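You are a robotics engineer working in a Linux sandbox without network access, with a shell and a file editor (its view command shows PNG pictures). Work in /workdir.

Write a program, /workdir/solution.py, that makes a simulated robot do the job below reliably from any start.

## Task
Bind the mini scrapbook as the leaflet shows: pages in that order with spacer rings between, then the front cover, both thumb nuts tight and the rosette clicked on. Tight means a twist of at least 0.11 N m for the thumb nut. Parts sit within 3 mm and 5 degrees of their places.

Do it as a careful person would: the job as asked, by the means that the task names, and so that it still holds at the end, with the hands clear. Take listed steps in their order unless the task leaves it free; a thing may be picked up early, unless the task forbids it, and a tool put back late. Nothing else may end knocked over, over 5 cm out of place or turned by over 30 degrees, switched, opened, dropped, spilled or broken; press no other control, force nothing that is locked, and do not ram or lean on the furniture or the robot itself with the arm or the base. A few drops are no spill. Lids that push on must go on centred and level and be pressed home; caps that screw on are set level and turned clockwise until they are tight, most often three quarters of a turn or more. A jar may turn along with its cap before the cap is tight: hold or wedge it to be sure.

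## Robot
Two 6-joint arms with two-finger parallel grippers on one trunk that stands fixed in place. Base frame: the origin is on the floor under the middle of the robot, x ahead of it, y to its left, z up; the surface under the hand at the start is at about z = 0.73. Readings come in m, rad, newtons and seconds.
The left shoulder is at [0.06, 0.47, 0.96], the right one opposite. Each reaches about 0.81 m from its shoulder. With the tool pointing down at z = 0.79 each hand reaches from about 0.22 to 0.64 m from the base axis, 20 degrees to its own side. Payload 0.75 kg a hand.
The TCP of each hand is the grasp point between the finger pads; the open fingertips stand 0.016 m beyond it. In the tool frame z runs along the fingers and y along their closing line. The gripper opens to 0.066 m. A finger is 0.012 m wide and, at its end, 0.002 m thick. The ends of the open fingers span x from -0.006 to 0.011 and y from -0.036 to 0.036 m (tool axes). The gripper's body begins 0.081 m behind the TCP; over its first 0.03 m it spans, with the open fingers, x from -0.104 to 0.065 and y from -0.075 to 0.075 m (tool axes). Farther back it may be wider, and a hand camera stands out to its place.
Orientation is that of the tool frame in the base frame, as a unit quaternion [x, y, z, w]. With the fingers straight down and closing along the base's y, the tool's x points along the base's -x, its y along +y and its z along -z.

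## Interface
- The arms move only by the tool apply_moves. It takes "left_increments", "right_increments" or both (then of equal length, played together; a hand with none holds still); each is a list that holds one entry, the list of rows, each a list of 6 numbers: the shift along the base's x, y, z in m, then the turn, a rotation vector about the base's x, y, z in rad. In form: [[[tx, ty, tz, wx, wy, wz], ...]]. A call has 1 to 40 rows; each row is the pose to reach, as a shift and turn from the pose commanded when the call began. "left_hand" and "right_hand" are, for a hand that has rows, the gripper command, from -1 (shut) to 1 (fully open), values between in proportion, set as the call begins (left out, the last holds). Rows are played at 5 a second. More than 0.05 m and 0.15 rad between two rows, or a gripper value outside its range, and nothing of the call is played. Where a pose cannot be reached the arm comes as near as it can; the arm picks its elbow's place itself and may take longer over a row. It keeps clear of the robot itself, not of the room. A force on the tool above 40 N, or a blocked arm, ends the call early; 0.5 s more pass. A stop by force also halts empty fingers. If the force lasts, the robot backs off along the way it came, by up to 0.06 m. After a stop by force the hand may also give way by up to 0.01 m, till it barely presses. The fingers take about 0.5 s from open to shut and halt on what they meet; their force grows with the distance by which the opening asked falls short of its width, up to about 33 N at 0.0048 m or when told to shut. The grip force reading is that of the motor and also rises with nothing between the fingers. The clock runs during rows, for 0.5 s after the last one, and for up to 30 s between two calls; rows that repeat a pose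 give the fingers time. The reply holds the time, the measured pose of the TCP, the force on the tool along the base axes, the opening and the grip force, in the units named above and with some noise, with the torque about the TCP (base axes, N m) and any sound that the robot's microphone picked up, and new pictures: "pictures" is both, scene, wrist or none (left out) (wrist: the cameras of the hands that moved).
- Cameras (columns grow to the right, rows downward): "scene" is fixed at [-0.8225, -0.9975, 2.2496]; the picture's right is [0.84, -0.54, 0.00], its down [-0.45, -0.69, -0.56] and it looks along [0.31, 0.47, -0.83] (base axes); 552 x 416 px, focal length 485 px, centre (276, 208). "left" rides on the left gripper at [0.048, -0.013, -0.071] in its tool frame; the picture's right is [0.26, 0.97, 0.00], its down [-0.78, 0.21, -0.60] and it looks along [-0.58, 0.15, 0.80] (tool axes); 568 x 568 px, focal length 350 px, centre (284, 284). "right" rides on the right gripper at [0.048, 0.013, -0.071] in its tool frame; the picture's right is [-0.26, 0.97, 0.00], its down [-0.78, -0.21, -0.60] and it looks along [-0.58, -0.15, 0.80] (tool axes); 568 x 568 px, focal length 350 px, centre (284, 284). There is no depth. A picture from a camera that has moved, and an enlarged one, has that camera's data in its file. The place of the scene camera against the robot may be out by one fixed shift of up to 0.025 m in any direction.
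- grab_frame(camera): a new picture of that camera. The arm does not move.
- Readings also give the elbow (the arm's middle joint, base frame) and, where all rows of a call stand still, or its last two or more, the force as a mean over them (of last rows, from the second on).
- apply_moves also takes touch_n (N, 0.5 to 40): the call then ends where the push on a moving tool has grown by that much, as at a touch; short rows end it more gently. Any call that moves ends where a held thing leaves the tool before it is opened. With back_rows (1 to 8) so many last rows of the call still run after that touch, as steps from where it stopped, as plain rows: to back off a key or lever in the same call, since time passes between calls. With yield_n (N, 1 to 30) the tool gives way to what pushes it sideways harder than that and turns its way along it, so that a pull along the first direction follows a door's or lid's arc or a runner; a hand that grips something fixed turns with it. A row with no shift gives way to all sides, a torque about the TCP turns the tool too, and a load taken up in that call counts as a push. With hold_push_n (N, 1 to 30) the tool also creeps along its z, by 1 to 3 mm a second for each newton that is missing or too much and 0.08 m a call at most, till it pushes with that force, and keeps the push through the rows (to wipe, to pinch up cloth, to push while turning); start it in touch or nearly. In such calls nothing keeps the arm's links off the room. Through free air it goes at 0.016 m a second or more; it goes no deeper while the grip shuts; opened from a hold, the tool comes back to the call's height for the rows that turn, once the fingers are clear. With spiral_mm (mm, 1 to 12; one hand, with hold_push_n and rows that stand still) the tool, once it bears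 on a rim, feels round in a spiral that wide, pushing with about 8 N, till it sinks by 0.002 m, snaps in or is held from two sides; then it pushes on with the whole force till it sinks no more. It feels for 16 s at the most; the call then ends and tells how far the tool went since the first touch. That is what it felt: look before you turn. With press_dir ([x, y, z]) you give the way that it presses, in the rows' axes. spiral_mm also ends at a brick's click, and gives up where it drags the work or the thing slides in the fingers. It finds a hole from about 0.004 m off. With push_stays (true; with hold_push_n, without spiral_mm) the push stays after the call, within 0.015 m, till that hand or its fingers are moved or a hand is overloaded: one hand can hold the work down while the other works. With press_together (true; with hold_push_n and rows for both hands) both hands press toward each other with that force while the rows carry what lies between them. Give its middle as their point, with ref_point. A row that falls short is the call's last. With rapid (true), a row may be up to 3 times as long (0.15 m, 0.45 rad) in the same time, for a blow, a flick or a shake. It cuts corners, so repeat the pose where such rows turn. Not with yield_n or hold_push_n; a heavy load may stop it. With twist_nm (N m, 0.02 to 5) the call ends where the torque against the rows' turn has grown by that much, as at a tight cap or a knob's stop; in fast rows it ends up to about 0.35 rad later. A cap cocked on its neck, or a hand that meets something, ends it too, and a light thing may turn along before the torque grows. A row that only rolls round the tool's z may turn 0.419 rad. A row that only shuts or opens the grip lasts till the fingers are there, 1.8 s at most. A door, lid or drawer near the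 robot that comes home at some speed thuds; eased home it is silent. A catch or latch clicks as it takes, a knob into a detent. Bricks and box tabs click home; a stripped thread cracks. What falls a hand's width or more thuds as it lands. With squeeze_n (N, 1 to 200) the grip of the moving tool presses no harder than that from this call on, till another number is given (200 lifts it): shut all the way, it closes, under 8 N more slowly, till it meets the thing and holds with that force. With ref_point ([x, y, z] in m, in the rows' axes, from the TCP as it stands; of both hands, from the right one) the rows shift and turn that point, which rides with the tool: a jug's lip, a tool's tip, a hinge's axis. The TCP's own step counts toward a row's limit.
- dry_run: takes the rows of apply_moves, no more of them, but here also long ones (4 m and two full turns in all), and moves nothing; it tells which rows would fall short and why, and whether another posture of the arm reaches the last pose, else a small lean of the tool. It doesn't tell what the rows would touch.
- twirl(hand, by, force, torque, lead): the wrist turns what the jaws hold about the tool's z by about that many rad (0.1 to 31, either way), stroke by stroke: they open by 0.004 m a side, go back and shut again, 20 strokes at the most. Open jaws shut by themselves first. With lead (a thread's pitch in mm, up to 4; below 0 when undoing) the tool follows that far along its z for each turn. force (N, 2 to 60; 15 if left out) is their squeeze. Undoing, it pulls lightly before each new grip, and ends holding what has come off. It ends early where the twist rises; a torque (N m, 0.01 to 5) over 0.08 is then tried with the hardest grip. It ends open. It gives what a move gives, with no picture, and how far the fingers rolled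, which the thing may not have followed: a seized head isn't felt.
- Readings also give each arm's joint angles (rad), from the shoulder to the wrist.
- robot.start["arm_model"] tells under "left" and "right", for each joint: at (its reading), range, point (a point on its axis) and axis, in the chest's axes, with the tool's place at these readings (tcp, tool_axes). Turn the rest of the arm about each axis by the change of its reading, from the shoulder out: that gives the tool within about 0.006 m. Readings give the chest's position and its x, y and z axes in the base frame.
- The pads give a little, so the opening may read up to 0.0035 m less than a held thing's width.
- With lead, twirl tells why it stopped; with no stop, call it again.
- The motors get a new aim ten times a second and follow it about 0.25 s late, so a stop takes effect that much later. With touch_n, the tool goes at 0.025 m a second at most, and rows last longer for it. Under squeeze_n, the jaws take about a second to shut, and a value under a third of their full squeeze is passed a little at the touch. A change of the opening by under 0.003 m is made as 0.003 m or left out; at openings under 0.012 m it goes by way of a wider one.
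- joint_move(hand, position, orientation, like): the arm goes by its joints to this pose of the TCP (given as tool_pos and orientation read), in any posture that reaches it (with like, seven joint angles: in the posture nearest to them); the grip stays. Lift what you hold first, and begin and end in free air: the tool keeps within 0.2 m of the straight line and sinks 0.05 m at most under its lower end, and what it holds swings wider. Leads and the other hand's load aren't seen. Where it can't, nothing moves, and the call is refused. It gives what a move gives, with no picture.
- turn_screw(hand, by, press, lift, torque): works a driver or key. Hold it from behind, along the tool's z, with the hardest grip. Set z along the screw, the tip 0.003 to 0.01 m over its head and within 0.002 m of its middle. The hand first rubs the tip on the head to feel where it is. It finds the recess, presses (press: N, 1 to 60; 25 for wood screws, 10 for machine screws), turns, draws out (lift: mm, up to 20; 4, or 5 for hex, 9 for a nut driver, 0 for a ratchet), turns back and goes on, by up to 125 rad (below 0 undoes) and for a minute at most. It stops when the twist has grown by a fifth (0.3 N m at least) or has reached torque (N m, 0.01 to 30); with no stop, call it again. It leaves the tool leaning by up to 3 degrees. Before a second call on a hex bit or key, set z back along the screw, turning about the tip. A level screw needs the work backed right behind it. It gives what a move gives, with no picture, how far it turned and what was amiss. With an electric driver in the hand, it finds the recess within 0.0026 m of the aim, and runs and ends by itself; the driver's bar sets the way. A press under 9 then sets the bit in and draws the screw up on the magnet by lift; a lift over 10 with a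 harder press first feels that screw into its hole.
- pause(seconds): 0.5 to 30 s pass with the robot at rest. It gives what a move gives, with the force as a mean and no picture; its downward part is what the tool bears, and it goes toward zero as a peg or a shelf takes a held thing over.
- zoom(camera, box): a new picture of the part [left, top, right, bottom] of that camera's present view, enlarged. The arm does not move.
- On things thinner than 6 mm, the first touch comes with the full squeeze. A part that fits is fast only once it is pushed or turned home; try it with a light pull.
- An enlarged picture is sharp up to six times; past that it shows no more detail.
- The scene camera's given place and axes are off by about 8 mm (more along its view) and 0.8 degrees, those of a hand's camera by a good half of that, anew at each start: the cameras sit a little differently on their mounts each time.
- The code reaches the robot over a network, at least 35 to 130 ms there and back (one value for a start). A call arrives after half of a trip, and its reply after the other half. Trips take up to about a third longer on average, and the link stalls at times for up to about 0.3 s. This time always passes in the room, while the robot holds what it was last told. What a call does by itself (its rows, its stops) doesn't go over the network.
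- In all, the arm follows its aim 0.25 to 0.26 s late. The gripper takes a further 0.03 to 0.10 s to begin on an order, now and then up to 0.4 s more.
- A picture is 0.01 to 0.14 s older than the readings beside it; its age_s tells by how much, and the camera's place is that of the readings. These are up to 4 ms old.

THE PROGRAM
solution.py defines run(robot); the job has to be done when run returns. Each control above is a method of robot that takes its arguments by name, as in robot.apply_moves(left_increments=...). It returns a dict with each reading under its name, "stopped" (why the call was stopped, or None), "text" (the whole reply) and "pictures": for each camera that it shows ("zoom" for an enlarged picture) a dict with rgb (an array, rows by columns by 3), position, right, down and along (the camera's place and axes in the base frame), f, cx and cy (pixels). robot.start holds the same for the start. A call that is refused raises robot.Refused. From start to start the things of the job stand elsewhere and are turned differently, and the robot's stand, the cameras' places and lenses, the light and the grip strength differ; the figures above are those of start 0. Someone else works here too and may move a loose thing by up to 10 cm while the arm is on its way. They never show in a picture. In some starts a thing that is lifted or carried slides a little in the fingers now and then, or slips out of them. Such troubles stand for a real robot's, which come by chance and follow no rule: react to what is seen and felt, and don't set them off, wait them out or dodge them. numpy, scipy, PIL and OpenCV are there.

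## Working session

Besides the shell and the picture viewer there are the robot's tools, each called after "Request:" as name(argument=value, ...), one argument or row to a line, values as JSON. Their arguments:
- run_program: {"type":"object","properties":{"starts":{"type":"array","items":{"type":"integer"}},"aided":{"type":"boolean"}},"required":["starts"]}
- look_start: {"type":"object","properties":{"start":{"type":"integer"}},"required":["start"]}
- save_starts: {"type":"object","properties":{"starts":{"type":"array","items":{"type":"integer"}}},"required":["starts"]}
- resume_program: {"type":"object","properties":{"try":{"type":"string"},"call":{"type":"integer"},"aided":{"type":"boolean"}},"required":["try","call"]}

Start 0 reads:
time_s: 0.0
left_tool_pos: [0.2847, 0.0543, 1.0632]
left_orientation: [0.001, 1.0, 0.006, -0.003]
left_ft_force: [0.0, 0.2, 0.0]
left_moment: [-0.05, -0.02, 0.0]
left_gripper_width: 0.066
left_grasp_force: 0.0
left_joint angles: [1.075, 0.436, 0.0, 0.946, 0.0, 1.773, 1.073]
left_elbow: [0.1461, 0.3112, 1.207]
right_tool_pos: [0.369, -0.1969, 1.0144]
right_orientation: [-0.001, 1.0, -0.005, -0.004]
right_ft_force: [0.0, -0.9, -0.5]
right_moment: [-0.01, 0.01, 0.0]
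right_gripper_width: 0.066
right_grasp_force: 0.2
right_joint angles: [0.724, 0.194, 0.0, 1.473, 0.0, 1.487, 0.721]
right_elbow: [0.147, -0.393, 1.243]
chest position: [0.0001, 0.0001, 0.96]
chest axes: [[1.0, 0.0, 0.0], [0.0, 1.0, 0.0], [0.0, 0.0, 1.0]]
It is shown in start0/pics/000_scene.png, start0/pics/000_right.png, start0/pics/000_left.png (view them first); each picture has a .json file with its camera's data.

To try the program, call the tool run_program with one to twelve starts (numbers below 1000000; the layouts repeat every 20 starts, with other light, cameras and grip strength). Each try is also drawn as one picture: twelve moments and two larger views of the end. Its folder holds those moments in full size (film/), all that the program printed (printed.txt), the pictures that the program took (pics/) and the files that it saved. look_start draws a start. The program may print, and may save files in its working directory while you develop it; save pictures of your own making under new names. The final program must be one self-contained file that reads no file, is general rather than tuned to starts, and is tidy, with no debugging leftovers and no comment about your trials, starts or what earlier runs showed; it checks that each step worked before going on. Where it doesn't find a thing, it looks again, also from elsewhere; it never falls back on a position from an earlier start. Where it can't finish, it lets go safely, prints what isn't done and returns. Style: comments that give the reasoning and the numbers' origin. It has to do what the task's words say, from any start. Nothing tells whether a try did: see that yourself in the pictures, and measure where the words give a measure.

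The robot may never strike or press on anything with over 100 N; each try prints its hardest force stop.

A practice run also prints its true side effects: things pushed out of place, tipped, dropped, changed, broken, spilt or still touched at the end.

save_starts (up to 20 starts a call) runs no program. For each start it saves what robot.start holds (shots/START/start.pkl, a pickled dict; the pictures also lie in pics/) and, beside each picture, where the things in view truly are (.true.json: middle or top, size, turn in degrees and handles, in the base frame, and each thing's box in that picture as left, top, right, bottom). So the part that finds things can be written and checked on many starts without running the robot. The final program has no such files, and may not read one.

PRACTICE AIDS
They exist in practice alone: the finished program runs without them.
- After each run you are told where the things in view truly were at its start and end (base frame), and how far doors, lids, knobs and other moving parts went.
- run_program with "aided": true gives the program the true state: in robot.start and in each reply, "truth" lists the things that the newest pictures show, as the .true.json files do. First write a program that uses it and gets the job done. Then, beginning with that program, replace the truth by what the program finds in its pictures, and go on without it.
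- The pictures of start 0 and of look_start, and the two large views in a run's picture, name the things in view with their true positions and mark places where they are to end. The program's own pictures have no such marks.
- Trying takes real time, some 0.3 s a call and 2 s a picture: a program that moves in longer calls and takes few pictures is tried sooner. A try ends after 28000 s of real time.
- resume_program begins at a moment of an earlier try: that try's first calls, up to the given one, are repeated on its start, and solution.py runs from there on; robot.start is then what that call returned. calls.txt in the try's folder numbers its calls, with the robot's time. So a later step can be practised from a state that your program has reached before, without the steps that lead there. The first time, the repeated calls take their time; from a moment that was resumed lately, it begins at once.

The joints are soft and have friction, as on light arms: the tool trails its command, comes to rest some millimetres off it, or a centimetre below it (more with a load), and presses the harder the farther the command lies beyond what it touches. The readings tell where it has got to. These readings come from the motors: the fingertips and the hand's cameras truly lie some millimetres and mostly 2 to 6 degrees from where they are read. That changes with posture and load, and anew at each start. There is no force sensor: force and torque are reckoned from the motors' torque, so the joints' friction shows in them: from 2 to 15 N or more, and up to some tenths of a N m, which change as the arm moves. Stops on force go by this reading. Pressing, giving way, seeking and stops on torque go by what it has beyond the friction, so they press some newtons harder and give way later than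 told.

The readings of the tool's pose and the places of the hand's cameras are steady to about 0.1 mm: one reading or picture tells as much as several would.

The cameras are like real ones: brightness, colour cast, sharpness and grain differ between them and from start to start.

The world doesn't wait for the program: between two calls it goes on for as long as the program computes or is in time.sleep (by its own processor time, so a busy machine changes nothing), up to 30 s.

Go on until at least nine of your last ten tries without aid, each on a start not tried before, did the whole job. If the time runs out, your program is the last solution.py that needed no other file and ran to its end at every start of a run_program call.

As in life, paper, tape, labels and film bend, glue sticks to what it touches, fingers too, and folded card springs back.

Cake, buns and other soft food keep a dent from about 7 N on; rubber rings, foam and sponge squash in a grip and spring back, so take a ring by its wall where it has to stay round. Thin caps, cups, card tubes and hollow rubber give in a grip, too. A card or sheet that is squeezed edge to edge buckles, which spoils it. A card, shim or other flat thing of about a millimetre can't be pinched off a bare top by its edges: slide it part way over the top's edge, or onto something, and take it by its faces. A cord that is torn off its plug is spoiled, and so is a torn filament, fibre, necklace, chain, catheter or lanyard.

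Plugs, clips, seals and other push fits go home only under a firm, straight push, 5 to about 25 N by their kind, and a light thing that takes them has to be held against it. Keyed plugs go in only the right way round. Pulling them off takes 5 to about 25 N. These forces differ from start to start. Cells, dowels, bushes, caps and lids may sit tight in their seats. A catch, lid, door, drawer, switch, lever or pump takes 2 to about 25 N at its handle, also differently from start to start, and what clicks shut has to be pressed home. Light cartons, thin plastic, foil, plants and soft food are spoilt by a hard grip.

```bash
cd /workdir; ls -laR . | head -50; cat start0/pics/*.json
```

```text
.:
total 16
drwxr-xr-x  4 agent agent 4096 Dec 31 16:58 .
drwxr-xr-x 22 root  root  4096 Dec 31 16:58 ..
drwxr-xr-x  2 agent agent 4096 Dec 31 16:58 pics
drwxr-xr-x  3 agent agent 4096 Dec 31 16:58 start0

./pics:
total 8
drwxr-xr-x 2 agent agent 4096 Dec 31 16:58 .
drwxr-xr-x 4 agent agent 4096 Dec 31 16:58 ..

./start0:
total 12
drwxr-xr-x 3 agent agent 4096 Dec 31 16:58 .
drwxr-xr-x 4 agent agent 4096 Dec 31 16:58 ..
drwxr-xr-x 2 agent agent 4096 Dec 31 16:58 pics

./start0/pics:
total 1372
drwxr-xr-x 2 agent agent   4096 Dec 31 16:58 .
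drwxr-xr-x 3 agent agent   4096 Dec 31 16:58 ..
-rw-r--r-- 1 agent agent    197 Jan  1  1970 000_left.json
-rw-r--r-- 1 agent agent 525967 Jan  1  1970 000_left.png
-rw-r--r-- 1 agent agent    201 Jan  1  1970 000_right.json
-rw-r--r-- 1 agent agent 490177 Jan  1  1970 000_right.png
-rw-r--r-- 1 agent agent    199 Jan  1  1970 000_scene.json
-rw-r--r-- 1 agent agent 361983 Jan  1  1970 000_scene.png
{"position": [0.238, 0.0417, 1.1352], "right": [-0.2525, 0.9675, 0.0141], "down": [0.7806, 0.1951, 0.5938], "along": [0.5718, 0.1609, -0.8045], "f": 350.1, "cx": 284.0, "cy": 284.0, "age_s": 0.019}{"position": [0.3213, -0.1832, 1.0857], "right": [0.2557, 0.9667, -0.0095], "down": [0.7807, -0.2007, 0.5917], "along": [0.5702, -0.1587, -0.8061], "f": 350.1, "cx": 284.0, "cy": 284.0, "age_s": 0.032}{"position": [-0.8225, -0.9975, 2.2496], "right": [0.8393, -0.5437, 0.0], "down": [-0.4497, -0.6942, -0.562], "along": [0.3056, 0.4717, -0.8271], "f": 485.0, "cx": 276.0, "cy": 208.0, "age_s": 0.021}
```

View /workdir/start0/pics/000_scene.png

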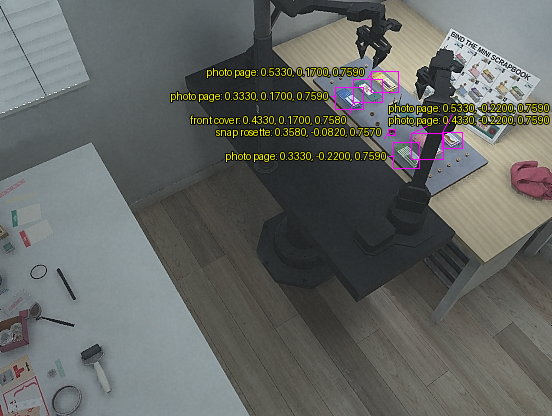

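View /workdir/start0/pics/000_right.png

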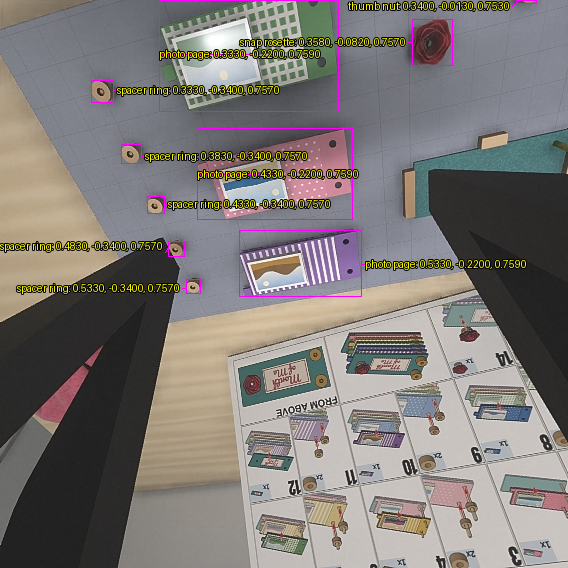

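View /workdir/start0/pics/000_left.png

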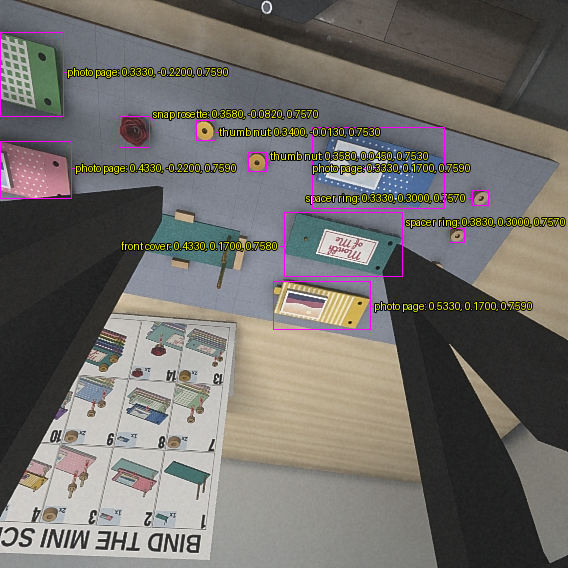

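Request:
save_starts(
  starts=[0,1,2,3,4,5,6,7,8,9,10,11,12,13,14,15,16,17,18,19],
)

```text
shots/0: start.pkl, pics/000_scene.true.json, pics/000_right.true.json, pics/000_left.true.json
shots/1: start.pkl, pics/000_scene.true.json, pics/000_right.true.json, pics/000_left.true.json
shots/2: start.pkl, pics/000_scene.true.json, pics/000_right.true.json, pics/000_left.true.json
shots/3: start.pkl, pics/000_scene.true.json, pics/000_right.true.json, pics/000_left.true.json
shots/4: start.pkl, pics/000_scene.true.json, pics/000_right.true.json, pics/000_left.true.json
shots/5: start.pkl, pics/000_scene.true.json, pics/000_right.true.json, pics/000_left.true.json
shots/6: start.pkl, pics/000_scene.true.json, pics/000_right.true.json, pics/000_left.true.json
shots/7: start.pkl, pics/000_scene.true.json, pics/000_right.true.json, pics/000_left.true.json
shots/8: start.pkl, pics/000_scene.true.json, pics/000_right.true.json, pics/000_left.true.json
shots/9: start.pkl, pics/000_scene.true.json, pics/000_right.true.json, pics/000_left.true.json
shots/10: start.pkl, pics/000_scene.true.json, pics/000_right.true.json, pics/000_left.true.json
shots/11: start.pkl, pics/000_scene.true.json, pics/000_right.true.json, pics/000_left.true.json
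shots/12: start.pkl, pics/000_scene.true.json, pics/000_right.true.json, pics/000_left.true.json
shots/13: start.pkl, pics/000_scene.true.json, pics/000_right.true.json, pics/000_left.true.json
shots/14: start.pkl, pics/000_scene.true.json, pics/000_right.true.json, pics/000_left.true.json
shots/15: start.pkl, pics/000_scene.true.json, pics/000_right.true.json, pics/000_left.true.json
shots/16: start.pkl, pics/000_scene.true.json, pics/000_right.true.json, pics/000_left.true.json
shots/17: start.pkl, pics/000_scene.true.json, pics/000_right.true.json, pics/000_left.true.json
shots/18: start.pkl, pics/000_scene.true.json, pics/000_right.true.json, pics/000_left.true.json
shots/19: start.pkl, pics/000_scene.true.json, pics/000_right.true.json, pics/000_left.true.json
```

```bash
cd /workdir; ls; nproc; free -g; python3 -c "import numpy, scipy, cv2, PIL, sys; print(sys.version, numpy.__version__, scipy.__version__, cv2.__version__, PIL.__version__)"; pip list 2>/dev/null
```

```text
pics
shots
start0
2
               total        used        free      shared  buff/cache   available
Mem:               3           0           3           0           0           3
Swap:              0           0           0
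3.13.15 (main, Aug  5 2026, 12:25:43) [GCC 15.3.0] 2.3.5 1.16.1 4.12.0 12.3.0
```

```bash
cd /workdir; ls -R shots/0; for f in shots/0/pics/*.true.json; do echo $f; cat $f; echo; done; python3 -c "
import pickle
d=pickle.load(open('shots/0/start.pkl','rb'))
for k,v in d.items():
    if k=='pictures':
        for c,p in v.items(): print(c,{a:(b if a!='rgb' else b.shape) for a,b in p.items()})
    else: print(k,repr(v))
"
```

```text
shots/0:
pics
start.pkl

shots/0/pics:
000_left.json
000_left.png
000_left.true.json
000_right.json
000_right.png
000_right.true.json
000_scene.json
000_scene.png
000_scene.true.json
shots/0/pics/000_left.true.json
{"time_s": 0.0, "things": [{"name": "photo page", "centre": [0.433, -0.22, 0.759], "size": [0.134, 0.058, 0.009], "yaw": -90.0, "tilt": 0, "foot_top_z": [0.755, 0.764], "box": [0, 141, 71, 198]}, {"name": "spacer ring", "centre": [0.333, 0.3, 0.757], "size": [0.015, 0.015, 0.006], "yaw": -90.0, "tilt": 0, "foot_top_z": [0.754, 0.76], "box": [472, 190, 488, 205]}, {"name": "spacer ring", "centre": [0.333, -0.34, 0.757], "size": [0.015, 0.015, 0.006], "yaw": -90.0, "tilt": 0, "foot_top_z": [0.754, 0.76]}, {"name": "photo page", "centre": [0.533, 0.17, 0.759], "size": [0.134, 0.058, 0.009], "yaw": -90.0, "tilt": 0, "foot_top_z": [0.755, 0.764], "box": [273, 281, 370, 329]}, {"name": "spacer ring", "centre": [0.383, 0.3, 0.757], "size": [0.015, 0.015, 0.006], "yaw": -90.0, "tilt": 0, "foot_top_z": [0.754, 0.76], "box": [449, 228, 464, 242]}, {"name": "spacer ring", "centre": [0.383, -0.34, 0.757], "size": [0.015, 0.015, 0.006], "yaw": -90.0, "tilt": 0, "foot_top_z": [0.754, 0.76]}, {"name": "photo page", "centre": [0.333, -0.22, 0.759], "size": [0.134, 0.058, 0.009], "yaw": -90.0, "tilt": 0, "foot_top_z": [0.755, 0.764], "box": [0, 32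, 63, 116]}, {"name": "spacer ring", "centre": [0.433, -0.34, 0.757], "size": [0.015, 0.015, 0.006], "yaw": -90.0, "tilt": 0, "foot_top_z": [0.754, 0.76]}, {"name": "photo page", "centre": [0.333, 0.17, 0.759], "size": [0.134, 0.058, 0.009], "yaw": -90.0, "tilt": 0, "foot_top_z": [0.755, 0.764], "box": [312, 127, 444, 208]}, {"name": "spacer ring", "centre": [0.483, -0.34, 0.757], "size": [0.015, 0.015, 0.006], "yaw": -90.0, "tilt": 0, "foot_top_z": [0.754, 0.76]}, {"name": "photo page", "centre": [0.533, -0.22, 0.759], "size": [0.134, 0.058, 0.009], "yaw": -90.0, "tilt": 0, "foot_top_z": [0.755, 0.764]}, {"name": "spacer ring", "centre": [0.533, -0.34, 0.757], "size": [0.015, 0.015, 0.006], "yaw": -90.0, "tilt": 0, "foot_top_z": [0.754, 0.76]}, {"name": "front cover", "centre": [0.433, 0.17, 0.758], "size": [0.135, 0.058, 0.007], "yaw": -90.0, "tilt": 0, "foot_top_z": [0.755, 0.762], "box": [284, 212, 402, 276]}, {"name": "thumb nut", "centre": [0.358, 0.045, 0.753], "size": [0.018, 0.018, 0.011], "yaw": 90.0, "tilt": 0, "foot_top_z": [0.748, 0.759], "box": [248, 152, 266, 171]}, {"name": "thumb nut", "centre": [0.34, -0.013, 0.753], "size": [0.018, 0.018, 0.011], "yaw": 114.0, "tilt": 0, "foot_top_z": [0.748, 0.759], "box": [196, 120, 215, 140]}, {"name": "snap rosette", "centre": [0.358, -0.082, 0.757], "size": [0.029, 0.029, 0.017], "yaw": 90.0, "tilt": 0, "foot_top_z": [0.748, 0.765], "box": [119, 116, 149, 147]}]}
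shots/0/pics/000_right.true.json
{"time_s": 0.0, "things": [{"name": "photo page", "centre": [0.433, -0.22, 0.759], "size": [0.134, 0.058, 0.009], "yaw": -90.0, "tilt": 0, "foot_top_z": [0.755, 0.764], "box": [197, 128, 352, 219]}, {"name": "spacer ring", "centre": [0.333, 0.3, 0.757], "size": [0.015, 0.015, 0.006], "yaw": -90.0, "tilt": 0, "foot_top_z": [0.754, 0.76]}, {"name": "spacer ring", "centre": [0.333, -0.34, 0.757], "size": [0.015, 0.015, 0.006], "yaw": -90.0, "tilt": 0, "foot_top_z": [0.754, 0.76], "box": [91, 80, 113, 102]}, {"name": "photo page", "centre": [0.533, 0.17, 0.759], "size": [0.134, 0.058, 0.009], "yaw": -90.0, "tilt": 0, "foot_top_z": [0.755, 0.764]}, {"name": "spacer ring", "centre": [0.383, 0.3, 0.757], "size": [0.015, 0.015, 0.006], "yaw": -90.0, "tilt": 0, "foot_top_z": [0.754, 0.76]}, {"name": "spacer ring", "centre": [0.383, -0.34, 0.757], "size": [0.015, 0.015, 0.006], "yaw": -90.0, "tilt": 0, "foot_top_z": [0.754, 0.76], "box": [121, 144, 141, 163]}, {"name": "photo page", "centre": [0.333, -0.22, 0.759], "size": [0.134, 0.058, 0.009], "yaw": -90.0, "tilt": 0, "foot_top_z": [0.755, 0.764], "box": [159, 0, 338, 111]}, {"name": "spacer ring", "centre": [0.433, -0.34, 0.757], "size": [0.015, 0.015, 0.006], "yaw": -90.0, "tilt": 0, "foot_top_z": [0.754, 0.76], "box": [147, 196, 164, 213]}, {"name": "photo page", "centre": [0.333, 0.17, 0.759], "size": [0.134, 0.058, 0.009], "yaw": -90.0, "tilt": 0, "foot_top_z": [0.755, 0.764]}, {"name": "spacer ring", "centre": [0.483, -0.34, 0.757], "size": [0.015, 0.015, 0.006], "yaw": -90.0, "tilt": 0, "foot_top_z": [0.754, 0.76], "box": [168, 241, 184, 256]}, {"name": "photo page", "centre": [0.533, -0.22, 0.759], "size": [0.134, 0.058, 0.009], "yaw": -90.0, "tilt": 0, "foot_top_z": [0.755, 0.764], "box":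 [239, 230, 361, 296]}, {"name": "spacer ring", "centre": [0.533, -0.34, 0.757], "size": [0.015, 0.015, 0.006], "yaw": -90.0, "tilt": 0, "foot_top_z": [0.754, 0.76], "box": [186, 279, 200, 293]}, {"name": "front cover", "centre": [0.433, 0.17, 0.758], "size": [0.135, 0.058, 0.007], "yaw": -90.0, "tilt": 0, "foot_top_z": [0.755, 0.762]}, {"name": "thumb nut", "centre": [0.358, 0.045, 0.753], "size": [0.018, 0.018, 0.011], "yaw": 90.0, "tilt": 0, "foot_top_z": [0.748, 0.759]}, {"name": "thumb nut", "centre": [0.34, -0.013, 0.753], "size": [0.018, 0.018, 0.011], "yaw": 114.0, "tilt": 0, "foot_top_z": [0.748, 0.759], "box": [516, 0, 536, 3]}, {"name": "snap rosette", "centre": [0.358, -0.082, 0.757], "size": [0.029, 0.029, 0.017], "yaw": 90.0, "tilt": 0, "foot_top_z": [0.748, 0.765], "box": [412, 19, 452, 65]}]}
shots/0/pics/000_scene.true.json
{"time_s": 0.0, "things": [{"name": "photo page", "centre": [0.433, -0.22, 0.759], "size": [0.134, 0.058, 0.009], "yaw": -90.0, "tilt": 0, "foot_top_z": [0.755, 0.764], "box": [411, 133, 443, 159]}, {"name": "spacer ring", "centre": [0.333, 0.3, 0.757], "size": [0.015, 0.015, 0.006], "yaw": -90.0, "tilt": 0, "foot_top_z": [0.754, 0.76]}, {"name": "spacer ring", "centre": [0.333, -0.34, 0.757], "size": [0.015, 0.015, 0.006], "yaw": -90.0, "tilt": 0, "foot_top_z": [0.754, 0.76]}, {"name": "photo page", "centre": [0.533, 0.17, 0.759], "size": [0.134, 0.058, 0.009], "yaw": -90.0, "tilt": 0, "foot_top_z": [0.755, 0.764], "box": [371, 71, 398, 92]}, {"name": "spacer ring", "centre": [0.383, 0.3, 0.757], "size": [0.015, 0.015, 0.006], "yaw": -90.0, "tilt": 0, "foot_top_z": [0.754, 0.76]}, {"name": "spacer ring", "centre": [0.383, -0.34, 0.757], "size": [0.015, 0.015, 0.006], "yaw": -90.0, "tilt": 0, "foot_top_z": [0.754, 0.76]}, {"name": "photo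 page", "centre": [0.333, -0.22, 0.759], "size": [0.134, 0.058, 0.009], "yaw": -90.0, "tilt": 0, "foot_top_z": [0.755, 0.764], "box": [393, 142, 419, 168]}, {"name": "spacer ring", "centre": [0.433, -0.34, 0.757], "size": [0.015, 0.015, 0.006], "yaw": -90.0, "tilt": 0, "foot_top_z": [0.754, 0.76]}, {"name": "photo page", "centre": [0.333, 0.17, 0.759], "size": [0.134, 0.058, 0.009], "yaw": -90.0, "tilt": 0, "foot_top_z": [0.755, 0.764], "box": [335, 87, 363, 109]}, {"name": "spacer ring", "centre": [0.483, -0.34, 0.757], "size": [0.015, 0.015, 0.006], "yaw": -90.0, "tilt": 0, "foot_top_z": [0.754, 0.76]}, {"name": "photo page", "centre": [0.533, -0.22, 0.759], "size": [0.134, 0.058, 0.009], "yaw": -90.0, "tilt": 0, "foot_top_z": [0.755, 0.764], "box": [442, 132, 462, 148]}, {"name": "spacer ring", "centre": [0.533, -0.34, 0.757], "size": [0.015, 0.015, 0.006], "yaw": -90.0, "tilt": 0, "foot_top_z": [0.754, 0.76]}, {"name": "front cover", "centre": [0.433, 0.17, 0.758], "size": [0.135, 0.058, 0.007], "yaw": -90.0, "tilt": 0, "foot_top_z": [0.755, 0.762], "box": [353, 79, 382, 102]}, {"name": "thumb nut", "centre": [0.358, 0.045, 0.753], "size": [0.018, 0.018, 0.011], "yaw": 90.0, "tilt": 0, "foot_top_z": [0.748, 0.759]}, {"name": "thumb nut", "centre": [0.34, -0.013, 0.753], "size": [0.018, 0.018, 0.011], "yaw": 114.0, "tilt": 0, "foot_top_z": [0.748, 0.759]}, {"name": "snap rosette", "centre": [0.358, -0.082, 0.757], "size": [0.029, 0.029, 0.017], "yaw": 90.0, "tilt": 0, "foot_top_z": [0.748, 0.765], "box": [388, 129, 395, 135]}]}
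stopped None
text 'time_s: 0.0\nleft_tool_pos: [0.2847, 0.0543, 1.0632]\nleft_orientation: [0.001, 1.0, 0.006, -0.003]\nleft_ft_force: [0.0, 0.2, 0.0]\nleft_moment: [-0.05, -0.02, 0.0]\nleft_gripper_width: 0.066\nleft_grasp_force: 0.0\nleft_joint angles: [1.075, 0.436, 0.0, 0.946, 0.0, 1.773, 1.073]\nleft_elbow: [0.1461, 0.3112, 1.207]\nright_tool_pos: [0.369, -0.1969, 1.0144]\nright_orientation: [-0.001, 1.0, -0.005, -0.004]\nright_ft_force: [0.0, -0.9, -0.5]\nright_moment: [-0.01, 0.01, 0.0]\nright_gripper_width: 0.066\nright_grasp_force: 0.2\nright_joint angles: [0.724, 0.194, 0.0, 1.473, 0.0, 1.487, 0.721]\nright_elbow: [0.147, -0.393, 1.243]\nchest position: [0.0001, 0.0001, 0.96]\nchest axes: [[1.0, 0.0, 0.0], [0.0, 1.0, 0.0], [0.0, 0.0, 1.0]]'
time_s 0.0
left_tool_pos [0.2847, 0.0543, 1.0632]
left_orientation [0.001, 1.0, 0.006, -0.003]
left_ft_force [0.0, 0.2, 0.0]
left_moment [-0.05, -0.02, 0.0]
left_gripper_width 0.066
left_grasp_force 0.0
left_joint angles [1.075, 0.436, 0.0, 0.946, 0.0, 1.773, 1.073]
left_elbow [0.1461, 0.3112, 1.207]
right_tool_pos [0.369, -0.1969, 1.0144]
right_orientation [-0.001, 1.0, -0.005, -0.004]
right_ft_force [0.0, -0.9, -0.5]
right_moment [-0.01, 0.01, 0.0]
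right_gripper_width 0.066
right_grasp_force 0.2
right_joint angles [0.724, 0.194, 0.0, 1.473, 0.0, 1.487, 0.721]
right_elbow [0.147, -0.393, 1.243]
chest position [0.0001, 0.0001, 0.96]
chest axes [[1.0, 0.0, 0.0], [0.0, 1.0, 0.0], [0.0, 0.0, 1.0]]
scene {'position': array([-0.8225, -0.9975,  2.2496]), 'right': array([ 0.8393, -0.5437,  0.    ]), 'down': array([-0.4497, -0.6942, -0.562 ]), 'along': array([ 0.3056,  0.4717, -0.8271]), 'f': 485.0, 'cx': 276.0, 'cy': 208.0, 'age_s': 0.021, 'rgb': (416, 552, 3)}
right {'position': array([ 0.3213, -0.1832,  1.0857]), 'right': array([ 0.2557,  0.9667, -0.0095]), 'down': array([ 0.7807, -0.2007,  0.5917]), 'along': array([ 0.5702, -0.1587, -0.8061]), 'f': 350.1, 'cx': 284.0, 'cy': 284.0, 'age_s': 0.032, 'rgb': (568, 568, 3)}
left {'position': array([0.238 , 0.0417, 1.1352]), 'right': array([-0.2525,  0.9675,  0.0141]), 'down': array([0.7806, 0.1951, 0.5938]), 'along': array([ 0.5718,  0.1609, -0.8045]), 'f': 350.1, 'cx': 284.0, 'cy': 284.0, 'age_s': 0.019, 'rgb': (568, 568, 3)}
arm_model {'left': {'at': [1.07512, 0.43616, 0.0, 0.94614, 0.00035, 1.77378, 1.07285], 'range': [[-3.05433, 3.05433], [-1.81514, 1.22173], [0.0, 0.0], [0.03491, 3.10669], [-3.05433, 3.05433], [-1.8326, 2.19911], [-3.05433, 3.05433]], 'point': [[0.06, 0.47, -0.048], [0.06, 0.47, 0.0], [0.06, 0.47, 0.0], [0.146, 0.311, 0.2468], [0.2394, 0.1382, 0.2843], [0.2861, 0.0518, 0.303], [0.2854, 0.0531, 0.1983]], 'axis': [[0.0, 0.0, -1.0], [0.8796, 0.4756, 0.0], [0.0, 0.0, 0.0], [0.8796, 0.4756, 0.0], [-0.4672, 0.864, -0.1875], [0.8797, 0.4756, -0.0003], [0.0071, -0.0126, 0.9999]], 'slides': [False, False, False, False, False, False, False], 'tcp': [0.2848, 0.0543, 0.1033], 'tool_axes': [[-1.0, 0.0015, 0.0064], [0.0016, 0.9999, 0.0125], [-0.0063, 0.0125, -0.9999]]},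 'right': {'at': [0.72379, 0.19321, 0.0, 1.47341, -0.00017, 1.48685, 0.72065], 'range': [[-3.05433, 3.05433], [-1.81514, 1.22173], [0.0, 0.0], [0.03491, 3.10669], [-3.05433, 3.05433], [-1.8326, 2.19911], [-3.05433, 3.05433]], 'point': [[0.06, -0.47, -0.0481], [0.06, -0.47, 0.0], [0.06, -0.47, 0.0], [0.147, -0.3931, 0.283], [0.2961, -0.2613, 0.2638], [0.3707, -0.1954, 0.2543], [0.3698, -0.1962, 0.1495]], 'axis': [[0.0, 0.0, 1.0], [-0.6623, 0.7493, 0.0], [0.0, 0.0, 0.0], [-0.6623, 0.7493, 0.0], [0.7458, 0.6592, -0.0957], [-0.6623, 0.7493, -0.0002], [-0.0088, -0.008, -0.9999]], 'slides': [False, False, False, False, False, False, False], 'tcp': [0.369, -0.197, 0.0545], 'tool_axes': [[-1.0, -0.0023, 0.008], [-0.0024, 1.0, -0.0079], [-0.008, -0.008, -0.9999]]}}
```

Request:
look_start(
  start=1,
)

```text
time_s: 0.0
left_tool_pos: [0.3539, 0.0055, 0.955]
left_orientation: [0.001, 1.0, 0.007, -0.004]
left_ft_force: [0.3, -1.4, -0.1]
left_moment: [0.05, 0.05, 0.02]
left_gripper_width: 0.066
left_grasp_force: 0.0
left_joint angles: [1.007, 0.784, 0.0, 0.707, 0.0, 1.669, 1.004]
left_elbow: [0.1961, 0.2549, 1.13]
right_tool_pos: [0.35, -0.288, 1.0805]
right_orientation: [-0.001, 1.0, -0.004, -0.003]
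right_ft_force: [0.7, -0.4, -0.7]
right_moment: [0.03, 0.03, 0.0]
right_gripper_width: 0.066
right_grasp_force: 0.0
right_joint angles: [0.562, -0.049, 0.0, 1.562, -0.002, 1.639, 0.559]
right_elbow: [0.0981, -0.4459, 1.263]
chest position: [0.0, -0.0, 0.9598]
chest axes: [[1.0, 0.0, 0.0], [0.0, 1.0, 0.0], [0.0, 0.0, 1.0]]
pictures: runs/002_start1/pics/000_scene.png, runs/002_start1/pics/000_right.png, runs/002_start1/pics/000_left.png
```

```bash
cd /workdir; mkdir -p dev; cat > dev/montage.py <<'E'
import pickle,sys,numpy as np,cv2
def load(s): return pickle.load(open(f'/workdir/shots/{s}/start.pkl','rb'))
if __name__=='__main__':
    for g in range(5):
        rows=[]
        for s in range(g*4,g*4+4):
            d=load(s)
            ims=[d['pictures'][c]['rgb'] for c in ('left','right')]
            ims=[cv2.rotate(i,cv2.ROTATE_180) for i in ims]
            r=np.hstack(ims).copy()
            cv2.putText(r,str(s),(10,30),0,1,(255,255,0),2)
            rows.append(r)
        im=np.vstack([np.hstack(rows[:2]),np.hstack(rows[2:])])
        cv2.imwrite(f'/workdir/dev/m{g}.png',cv2.resize(im[...,::-1],None,fx=0.85,fy=0.85,interpolation=cv2.INTER_AREA))
E
python3 dev/montage.py
python3 - <<'E'
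import json,pickle
for s in range(20):
    t=json.load(open(f'/workdir/shots/{s}/pics/000_scene.true.json'))['things']
    d=pickle.load(open(f'/workdir/shots/{s}/start.pkl','rb'))
    print(s,d['left_tool_pos'],d['right_tool_pos'],d['chest position'],d['arm_model']['left']['point'][1], [round(d['pictures'][c]['f']) for c in ('scene','left','right')])
    for n in ('photo page','front cover','thumb nut','snap rosette','spacer ring'):
        print('   ',n,[(*x['centre'],x['yaw']) if n!='spacer ring' else tuple(x['centre'][:2]) for x in t if x['name']==n])
    print('   other',[x for x in t if x['name'] not in ('photo page','front cover','thumb nut','snap rosette','spacer ring')])
E
```

```text
0 [0.2847, 0.0543, 1.0632] [0.369, -0.1969, 1.0144] [0.0001, 0.0001, 0.96] [0.06, 0.47, 0.0] [485, 350, 350]
    photo page [(0.433, -0.22, 0.759, -90.0), (0.533, 0.17, 0.759, -90.0), (0.333, -0.22, 0.759, -90.0), (0.333, 0.17, 0.759, -90.0), (0.533, -0.22, 0.759, -90.0)]
    front cover [(0.433, 0.17, 0.758, -90.0)]
    thumb nut [(0.358, 0.045, 0.753, 90.0), (0.34, -0.013, 0.753, 114.0)]
    snap rosette [(0.358, -0.082, 0.757, 90.0)]
    spacer ring [(0.333, 0.3), (0.333, -0.34), (0.383, 0.3), (0.383, -0.34), (0.433, -0.34), (0.483, -0.34), (0.533, -0.34)]
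   other []
1 [0.3539, 0.0055, 0.955] [0.35, -0.288, 1.0805] [0.0, -0.0, 0.9598] [0.06, 0.47, 0.0] [305, 350, 350]
    photo page [(0.383, -0.27, 0.759, -90.0), (0.483, 0.12, 0.759, -90.0), (0.283, -0.27, 0.759, -90.0), (0.283, 0.12, 0.759, -90.0), (0.483, -0.27, 0.759, -90.0)]
    front cover [(0.383, 0.12, 0.758, -90.0)]
    thumb nut [(0.308, -0.005, 0.753, 90.0)]
    snap rosette [(0.29, -0.14, 0.757, -81.0)]
    spacer ring [(0.283, -0.39), (0.333, -0.39), (0.383, 0.25), (0.383, -0.39), (0.433, 0.25), (0.433, -0.39), (0.483, -0.39)]
   other [{'name': 'back cover', 'centre': [0.428, -0.075, 0.778], 'size': [0.135, 0.058, 0.06], 'yaw': -90.0, 'tilt': 0, 'foot_top_z': [0.748, 0.808], 'box': [414, 183, 433, 214]}]
2 [0.2821, 0.0678, 1.0454] [0.3537, -0.2236, 1.0692] [0.0, 0.0001, 0.9601] [0.06, 0.47, 0.0] [402, 350, 350]
    photo page [(0.383, -0.219, 0.759, -90.0), (0.483, 0.171, 0.759, -90.0), (0.283, -0.219, 0.759, -90.0), (0.283, 0.171, 0.759, -90.0), (0.483, -0.219, 0.759, -90.0)]
    front cover [(0.383, 0.17, 0.758, -90.0)]
    thumb nut [(0.308, 0.045, 0.753, 90.0), (0.292, -0.011, 0.753, 71.0)]
    snap rosette []
    spacer ring [(0.283, 0.3), (0.283, -0.34), (0.333, 0.3), (0.333, -0.34), (0.383, 0.3), (0.383, -0.34), (0.433, -0.34), (0.483, -0.34)]
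   other []
3 [0.3478, 0.0668, 1.0265] [0.4186, -0.3302, 1.0747] [-0.0001, 0.0003, 0.9597] [0.06, 0.47, 0.0] [364, 350, 350]
    photo page [(0.383, -0.22, 0.759, -90.0), (0.483, 0.17, 0.759, -90.0), (0.283, -0.22, 0.759, -90.0), (0.283, 0.17, 0.759, -90.0), (0.483, -0.22, 0.759, -90.0)]
    front cover [(0.383, 0.17, 0.758, -90.0)]
    thumb nut [(0.308, 0.045, 0.753, 90.0), (0.308, -0.015, 0.753, 90.0)]
    snap rosette []
    spacer ring [(0.283, 0.3), (0.333, 0.3), (0.333, -0.34), (0.383, 0.3), (0.383, -0.34), (0.433, 0.3), (0.433, -0.34), (0.483, -0.34)]
   other []
4 [0.29, -0.0031, 1.0349] [0.3775, -0.3194, 1.0279] [0.0001, 0.0001, 0.9602] [0.06, 0.47, 0.0] [341, 350, 350]
    photo page [(0.383, -0.27, 0.759, -90.0), (0.483, 0.12, 0.759, -90.0), (0.283, -0.27, 0.759, -90.0), (0.283, 0.12, 0.759, -90.0), (0.483, -0.27, 0.759, -90.0)]
    front cover [(0.383, 0.12, 0.758, -90.0)]
    thumb nut [(0.308, -0.005, 0.753, 90.0), (0.308, -0.065, 0.753, 90.0)]
    snap rosette [(0.308, -0.132, 0.757, 90.0)]
    spacer ring [(0.283, 0.25), (0.333, 0.25), (0.333, -0.39), (0.383, 0.25), (0.383, -0.39), (0.433, -0.39), (0.483, -0.39)]
   other []
5 [0.2818, 0.0698, 1.0493] [0.4276, -0.3184, 1.0431] [-0.0001, 0.0, 0.9602] [0.06, 0.47, 0.0] [476, 350, 350]
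    photo page [(0.383, -0.22, 0.759, -90.0), (0.483, 0.17, 0.759, -90.0), (0.283, -0.22, 0.759, -90.0), (0.283, 0.17, 0.759, -90.0), (0.483, -0.22, 0.759, -90.0)]
    front cover [(0.383, 0.17, 0.758, -90.0)]
    thumb nut [(0.308, 0.045, 0.753, 90.0), (0.308, -0.015, 0.753, 90.0)]
    snap rosette []
    spacer ring [(0.283, 0.3), (0.333, 0.3), (0.333, -0.34), (0.383, 0.3), (0.383, -0.34), (0.433, 0.3), (0.433, -0.34), (0.483, -0.34)]
   other []
6 [0.2887, 0.0261, 1.0388] [0.3633, -0.2986, 1.0409] [-0.0001, -0.0001, 0.96] [0.06, 0.47, 0.0] [340, 350, 350]
    photo page [(0.483, -0.27, 0.759, -90.0), (0.583, 0.12, 0.759, -90.0), (0.383, -0.27, 0.759, -90.0), (0.383, 0.12, 0.759, -90.0), (0.583, -0.27, 0.759, -90.0)]
    front cover [(0.483, 0.12, 0.758, -90.0)]
    thumb nut [(0.391, 0.008, 0.753, 1.0), (0.408, -0.065, 0.753, 90.0)]
    snap rosette []
    spacer ring [(0.383, 0.25), (0.383, -0.39), (0.433, -0.39), (0.483, -0.39), (0.533, 0.25), (0.533, -0.39), (0.583, 0.25), (0.583, -0.39)]
   other []
7 [0.2873, 0.0406, 1.053] [0.3647, -0.2572, 1.0216] [0.0001, -0.0, 0.96] [0.06, 0.47, 0.0] [413, 350, 350]
    photo page [(0.383, -0.22, 0.759, -90.0), (0.483, 0.17, 0.759, -90.0), (0.283, -0.22, 0.759, -90.0), (0.283, 0.17, 0.759, -90.0), (0.483, -0.22, 0.759, -90.0)]
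    front cover [(0.383, 0.17, 0.758, -90.0)]
    thumb nut [(0.308, 0.045, 0.753, 90.0)]
    snap rosette []
    spacer ring [(0.283, 0.3), (0.283, -0.34), (0.333, 0.3), (0.333, -0.34), (0.383, 0.3), (0.383, -0.34), (0.433, 0.3), (0.433, -0.34), (0.483, -0.34)]
   other []
8 [0.349, 0.062, 1.0259] [0.3708, -0.3703, 1.0182] [0.0001, 0.0, 0.96] [0.06, 0.47, 0.0] [341, 350, 350]
    photo page [(0.383, -0.27, 0.759, -90.0), (0.483, 0.12, 0.759, -90.0), (0.283, -0.27, 0.759, -90.0), (0.283, 0.12, 0.759, -90.0), (0.483, -0.27, 0.759, -90.0)]
    front cover [(0.383, 0.12, 0.758, -90.0)]
    thumb nut [(0.308, -0.005, 0.753, 90.0), (0.308, -0.065, 0.753, 90.0)]
    snap rosette []
    spacer ring [(0.283, 0.25), (0.333, 0.25), (0.333, -0.39), (0.383, 0.25), (0.383, -0.39), (0.433, 0.25), (0.433, -0.39), (0.483, -0.39)]
   other []
9 [0.347, 0.0712, 0.9875] [0.3521, -0.2252, 1.0219] [0.0, -0.0, 0.9598] [0.06, 0.47, 0.0] [524, 350, 350]
    photo page [(0.483, -0.269, 0.759, -90.0), (0.583, 0.121, 0.759, -90.0), (0.383, -0.269, 0.759, -90.0), (0.383, 0.121, 0.759, -90.0), (0.583, -0.269, 0.759, -90.0)]
    front cover [(0.483, 0.12, 0.758, -90.0)]
    thumb nut [(0.408, -0.005, 0.753, 90.0)]
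    snap rosette []
    spacer ring [(0.383, 0.25), (0.383, -0.39), (0.433, 0.25), (0.433, -0.39), (0.483, -0.39), (0.533, 0.25), (0.533, -0.39), (0.583, 0.25), (0.583, -0.39)]
   other []
10 [0.3529, 0.0278, 0.9558] [0.3329, -0.2538, 1.0654] [0.0, 0.0, 0.9602] [0.06, 0.47, 0.0] [337, 350, 350]
    photo page [(0.433, -0.269, 0.759, -90.0), (0.533, 0.121, 0.759, -90.0), (0.333, -0.269, 0.759, -90.0), (0.333, 0.121, 0.759, -90.0), (0.533, -0.269, 0.759, -90.0)]
    front cover [(0.433, 0.12, 0.758, -90.0)]
    thumb nut [(0.358, -0.005, 0.753, 90.0), (0.358, -0.065, 0.753, 90.0)]
    snap rosette []
    spacer ring [(0.333, 0.25), (0.333, -0.39), (0.383, 0.25), (0.383, -0.39), (0.433, 0.25), (0.433, -0.39), (0.483, -0.39), (0.533, -0.39)]
   other []
11 [0.2869, 0.0454, 1.0705] [0.3385, -0.2462, 1.0826] [-0.0, 0.0001, 0.9601] [0.06, 0.47, 0.0] [320, 350, 350]
    photo page [(0.383, -0.269, 0.759, -90.0), (0.483, 0.121, 0.759, -90.0), (0.283, -0.269, 0.759, -90.0), (0.283, 0.121, 0.759, -90.0), (0.483, -0.269, 0.759, -90.0)]
    front cover [(0.383, 0.12, 0.758, -90.0)]
    thumb nut []
    snap rosette []
    spacer ring [(0.283, 0.25), (0.283, -0.39), (0.333, 0.25), (0.333, -0.39), (0.383, 0.25), (0.383, -0.39), (0.433, 0.25), (0.433, -0.39), (0.483, 0.25), (0.483, -0.39)]
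   other []
12 [0.2833, 0.0647, 1.0608] [0.3924, -0.2526, 0.9812] [-0.0, 0.0001, 0.9601] [0.06, 0.47, 0.0] [331, 350, 350]
    photo page [(0.383, -0.22, 0.759, -90.0), (0.483, 0.17, 0.759, -90.0), (0.283, -0.22, 0.759, -90.0), (0.283, 0.17, 0.759, -90.0), (0.483, -0.22, 0.759, -90.0)]
    front cover [(0.383, 0.17, 0.758, -90.0)]
    thumb nut [(0.308, 0.045, 0.753, 90.0), (0.308, -0.015, 0.753, 90.0)]
    snap rosette [(0.308, -0.082, 0.757, 90.0)]
    spacer ring [(0.283, 0.3), (0.333, 0.3), (0.333, -0.34), (0.383, 0.3), (0.383, -0.34), (0.433, -0.34), (0.483, -0.34)]
   other []
13 [0.3421, 0.0924, 1.0129] [0.3616, -0.2103, 1.0151] [0.0, -0.0001, 0.96] [0.06, 0.47, 0.0] [538, 350, 350]
    photo page [(0.383, -0.22, 0.759, -90.0), (0.483, 0.17, 0.759, -90.0), (0.283, -0.22, 0.759, -90.0), (0.283, 0.17, 0.759, -90.0), (0.483, -0.22, 0.759, -90.0)]
    front cover [(0.383, 0.17, 0.758, -90.0)]
    thumb nut [(0.291, 0.063, 0.753, 73.0)]
    snap rosette []
    spacer ring [(0.283, 0.3), (0.283, -0.34), (0.333, 0.3), (0.333, -0.34), (0.383, 0.3), (0.383, -0.34), (0.433, 0.3), (0.433, -0.34), (0.483, -0.34)]
   other []
14 [0.3445, 0.0828, 1.0181] [0.3343, -0.2514, 1.0138] [-0.0, 0.0001, 0.96] [0.06, 0.47, 0.0] [308, 350, 350]
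    photo page [(0.383, -0.22, 0.759, -90.0), (0.483, 0.17, 0.759, -90.0), (0.283, -0.22, 0.759, -90.0), (0.283, 0.17, 0.759, -90.0), (0.483, -0.22, 0.759, -90.0)]
    front cover [(0.383, 0.17, 0.758, -90.0)]
    thumb nut [(0.308, 0.045, 0.753, 90.0)]
    snap rosette []
    spacer ring [(0.283, 0.3), (0.283, -0.34), (0.333, 0.3), (0.333, -0.34), (0.383, 0.3), (0.383, -0.34), (0.433, 0.3), (0.433, -0.34), (0.483, -0.34)]
   other []
15 [0.2857, 0.0498, 1.0686] [0.3537, -0.2239, 1.0086] [-0.0, 0.0001, 0.9599] [0.06, 0.47, 0.0] [472, 350, 350]
    photo page [(0.483, -0.219, 0.759, -90.0), (0.583, 0.171, 0.759, -90.0), (0.383, -0.219, 0.759, -90.0), (0.383, 0.171, 0.759, -90.0), (0.583, -0.219, 0.759, -90.0)]
    front cover [(0.483, 0.17, 0.758, -90.0)]
    thumb nut [(0.408, 0.045, 0.753, 90.0), (0.408, -0.015, 0.753, 90.0)]
    snap rosette [(0.392, -0.086, 0.757, -152.0)]
    spacer ring [(0.383, 0.3), (0.383, -0.34), (0.433, 0.3), (0.433, -0.34), (0.483, -0.34), (0.533, -0.34), (0.583, -0.34)]
   other []
16 [0.3538, 0.019, 0.9556] [0.4729, -0.3334, 0.9962] [-0.0, -0.0002, 0.9599] [0.06, 0.47, 0.0] [447, 350, 350]
    photo page [(0.483, -0.27, 0.759, -90.0), (0.583, 0.12, 0.759, -90.0), (0.383, -0.27, 0.759, -90.0), (0.383, 0.12, 0.759, -90.0), (0.583, -0.27, 0.759, -90.0)]
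    front cover [(0.483, 0.12, 0.758, -90.0)]
    thumb nut [(0.408, -0.005, 0.753, 90.0), (0.408, -0.065, 0.753, 90.0)]
    snap rosette [(0.42, -0.128, 0.757, 44.0)]
    spacer ring [(0.383, 0.25), (0.433, 0.25), (0.433, -0.39), (0.483, -0.39), (0.533, -0.39), (0.583, -0.39)]
   other [{'name': 'binding board', 'centre': [0.483, -0.07, 0.744], 'size': [0.78, 0.31, 0.028], 'yaw': -90.0, 'tilt': 0, 'foot_top_z': [0.73, 0.758], 'box': [313, 82, 475, 206]}]
17 [0.3528, 0.029, 0.9556] [0.4181, -0.3377, 1.077] [0.0002, -0.0001, 0.9599] [0.06, 0.47, 0.0] [278, 350, 350]
    photo page [(0.383, -0.27, 0.759, -90.0), (0.483, 0.12, 0.759, -90.0), (0.283, -0.27, 0.759, -90.0), (0.283, 0.12, 0.759, -90.0), (0.483, -0.27, 0.759, -90.0)]
    front cover [(0.383, 0.12, 0.758, -90.0)]
    thumb nut []
    snap rosette []
    spacer ring [(0.333, 0.25), (0.333, -0.39), (0.383, 0.25), (0.383, -0.39), (0.433, 0.25), (0.433, -0.39), (0.483, -0.39)]
   other [{'name': 'back cover', 'centre': [0.428, -0.075, 0.778], 'size': [0.135, 0.058, 0.06], 'yaw': -90.0, 'tilt': 0, 'foot_top_z': [0.748, 0.808], 'box': [307, 78, 329, 97]}, {'name': 'binding board', 'centre': [0.383, -0.07, 0.744], 'size': [0.78, 0.31, 0.028], 'yaw': -90.0, 'tilt': 0, 'foot_top_z': [0.73, 0.758], 'box': [257, 62, 380, 126]}, {'name': 'mini scrapbook leaflet', 'centre': [0.695, -0.12, 0.863], 'size': [0.42, 0.193, 0.265], 'yaw': -102.0, 'tilt': 0, 'foot_top_z': [0.73, 0.995], 'box': [308, 15, 379, 93]}]
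18 [0.328, 0.1342, 0.9962] [0.3696, -0.1959, 0.9882] [0.0001, 0.0002, 0.9599] [0.06, 0.47, 0.0] [370, 350, 350]
    photo page [(0.433, -0.17, 0.759, -90.0), (0.533, 0.22, 0.759, -90.0), (0.333, -0.17, 0.759, -90.0), (0.333, 0.22, 0.759, -90.0), (0.533, -0.17, 0.759, -90.0)]
    front cover [(0.433, 0.22, 0.758, -90.0)]
    thumb nut [(0.358, 0.095, 0.753, 90.0), (0.358, 0.035, 0.753, 90.0)]
    snap rosette []
    spacer ring [(0.333, 0.35), (0.333, -0.29), (0.383, 0.35), (0.383, -0.29), (0.433, -0.29), (0.483, -0.29), (0.533, 0.35), (0.533, -0.29)]
   other []
19 [0.2868, 0.0466, 1.0866] [0.3738, -0.35, 1.0004] [-0.0001, 0.0002, 0.96] [0.06, 0.47, 0.0] [402, 350, 350]
    photo page [(0.383, -0.27, 0.759, -90.0), (0.483, 0.12, 0.759, -90.0), (0.283, -0.27, 0.759, -90.0), (0.283, 0.12, 0.759, -90.0), (0.483, -0.27, 0.759, -90.0)]
    front cover [(0.383, 0.12, 0.758, -90.0)]
    thumb nut [(0.308, -0.005, 0.753, 90.0), (0.316, -0.06, 0.753, -22.0)]
    snap rosette []
    spacer ring [(0.283, 0.25), (0.333, 0.25), (0.333, -0.39), (0.383, 0.25), (0.383, -0.39), (0.433, 0.25), (0.433, -0.39), (0.483, -0.39)]
   other []
```

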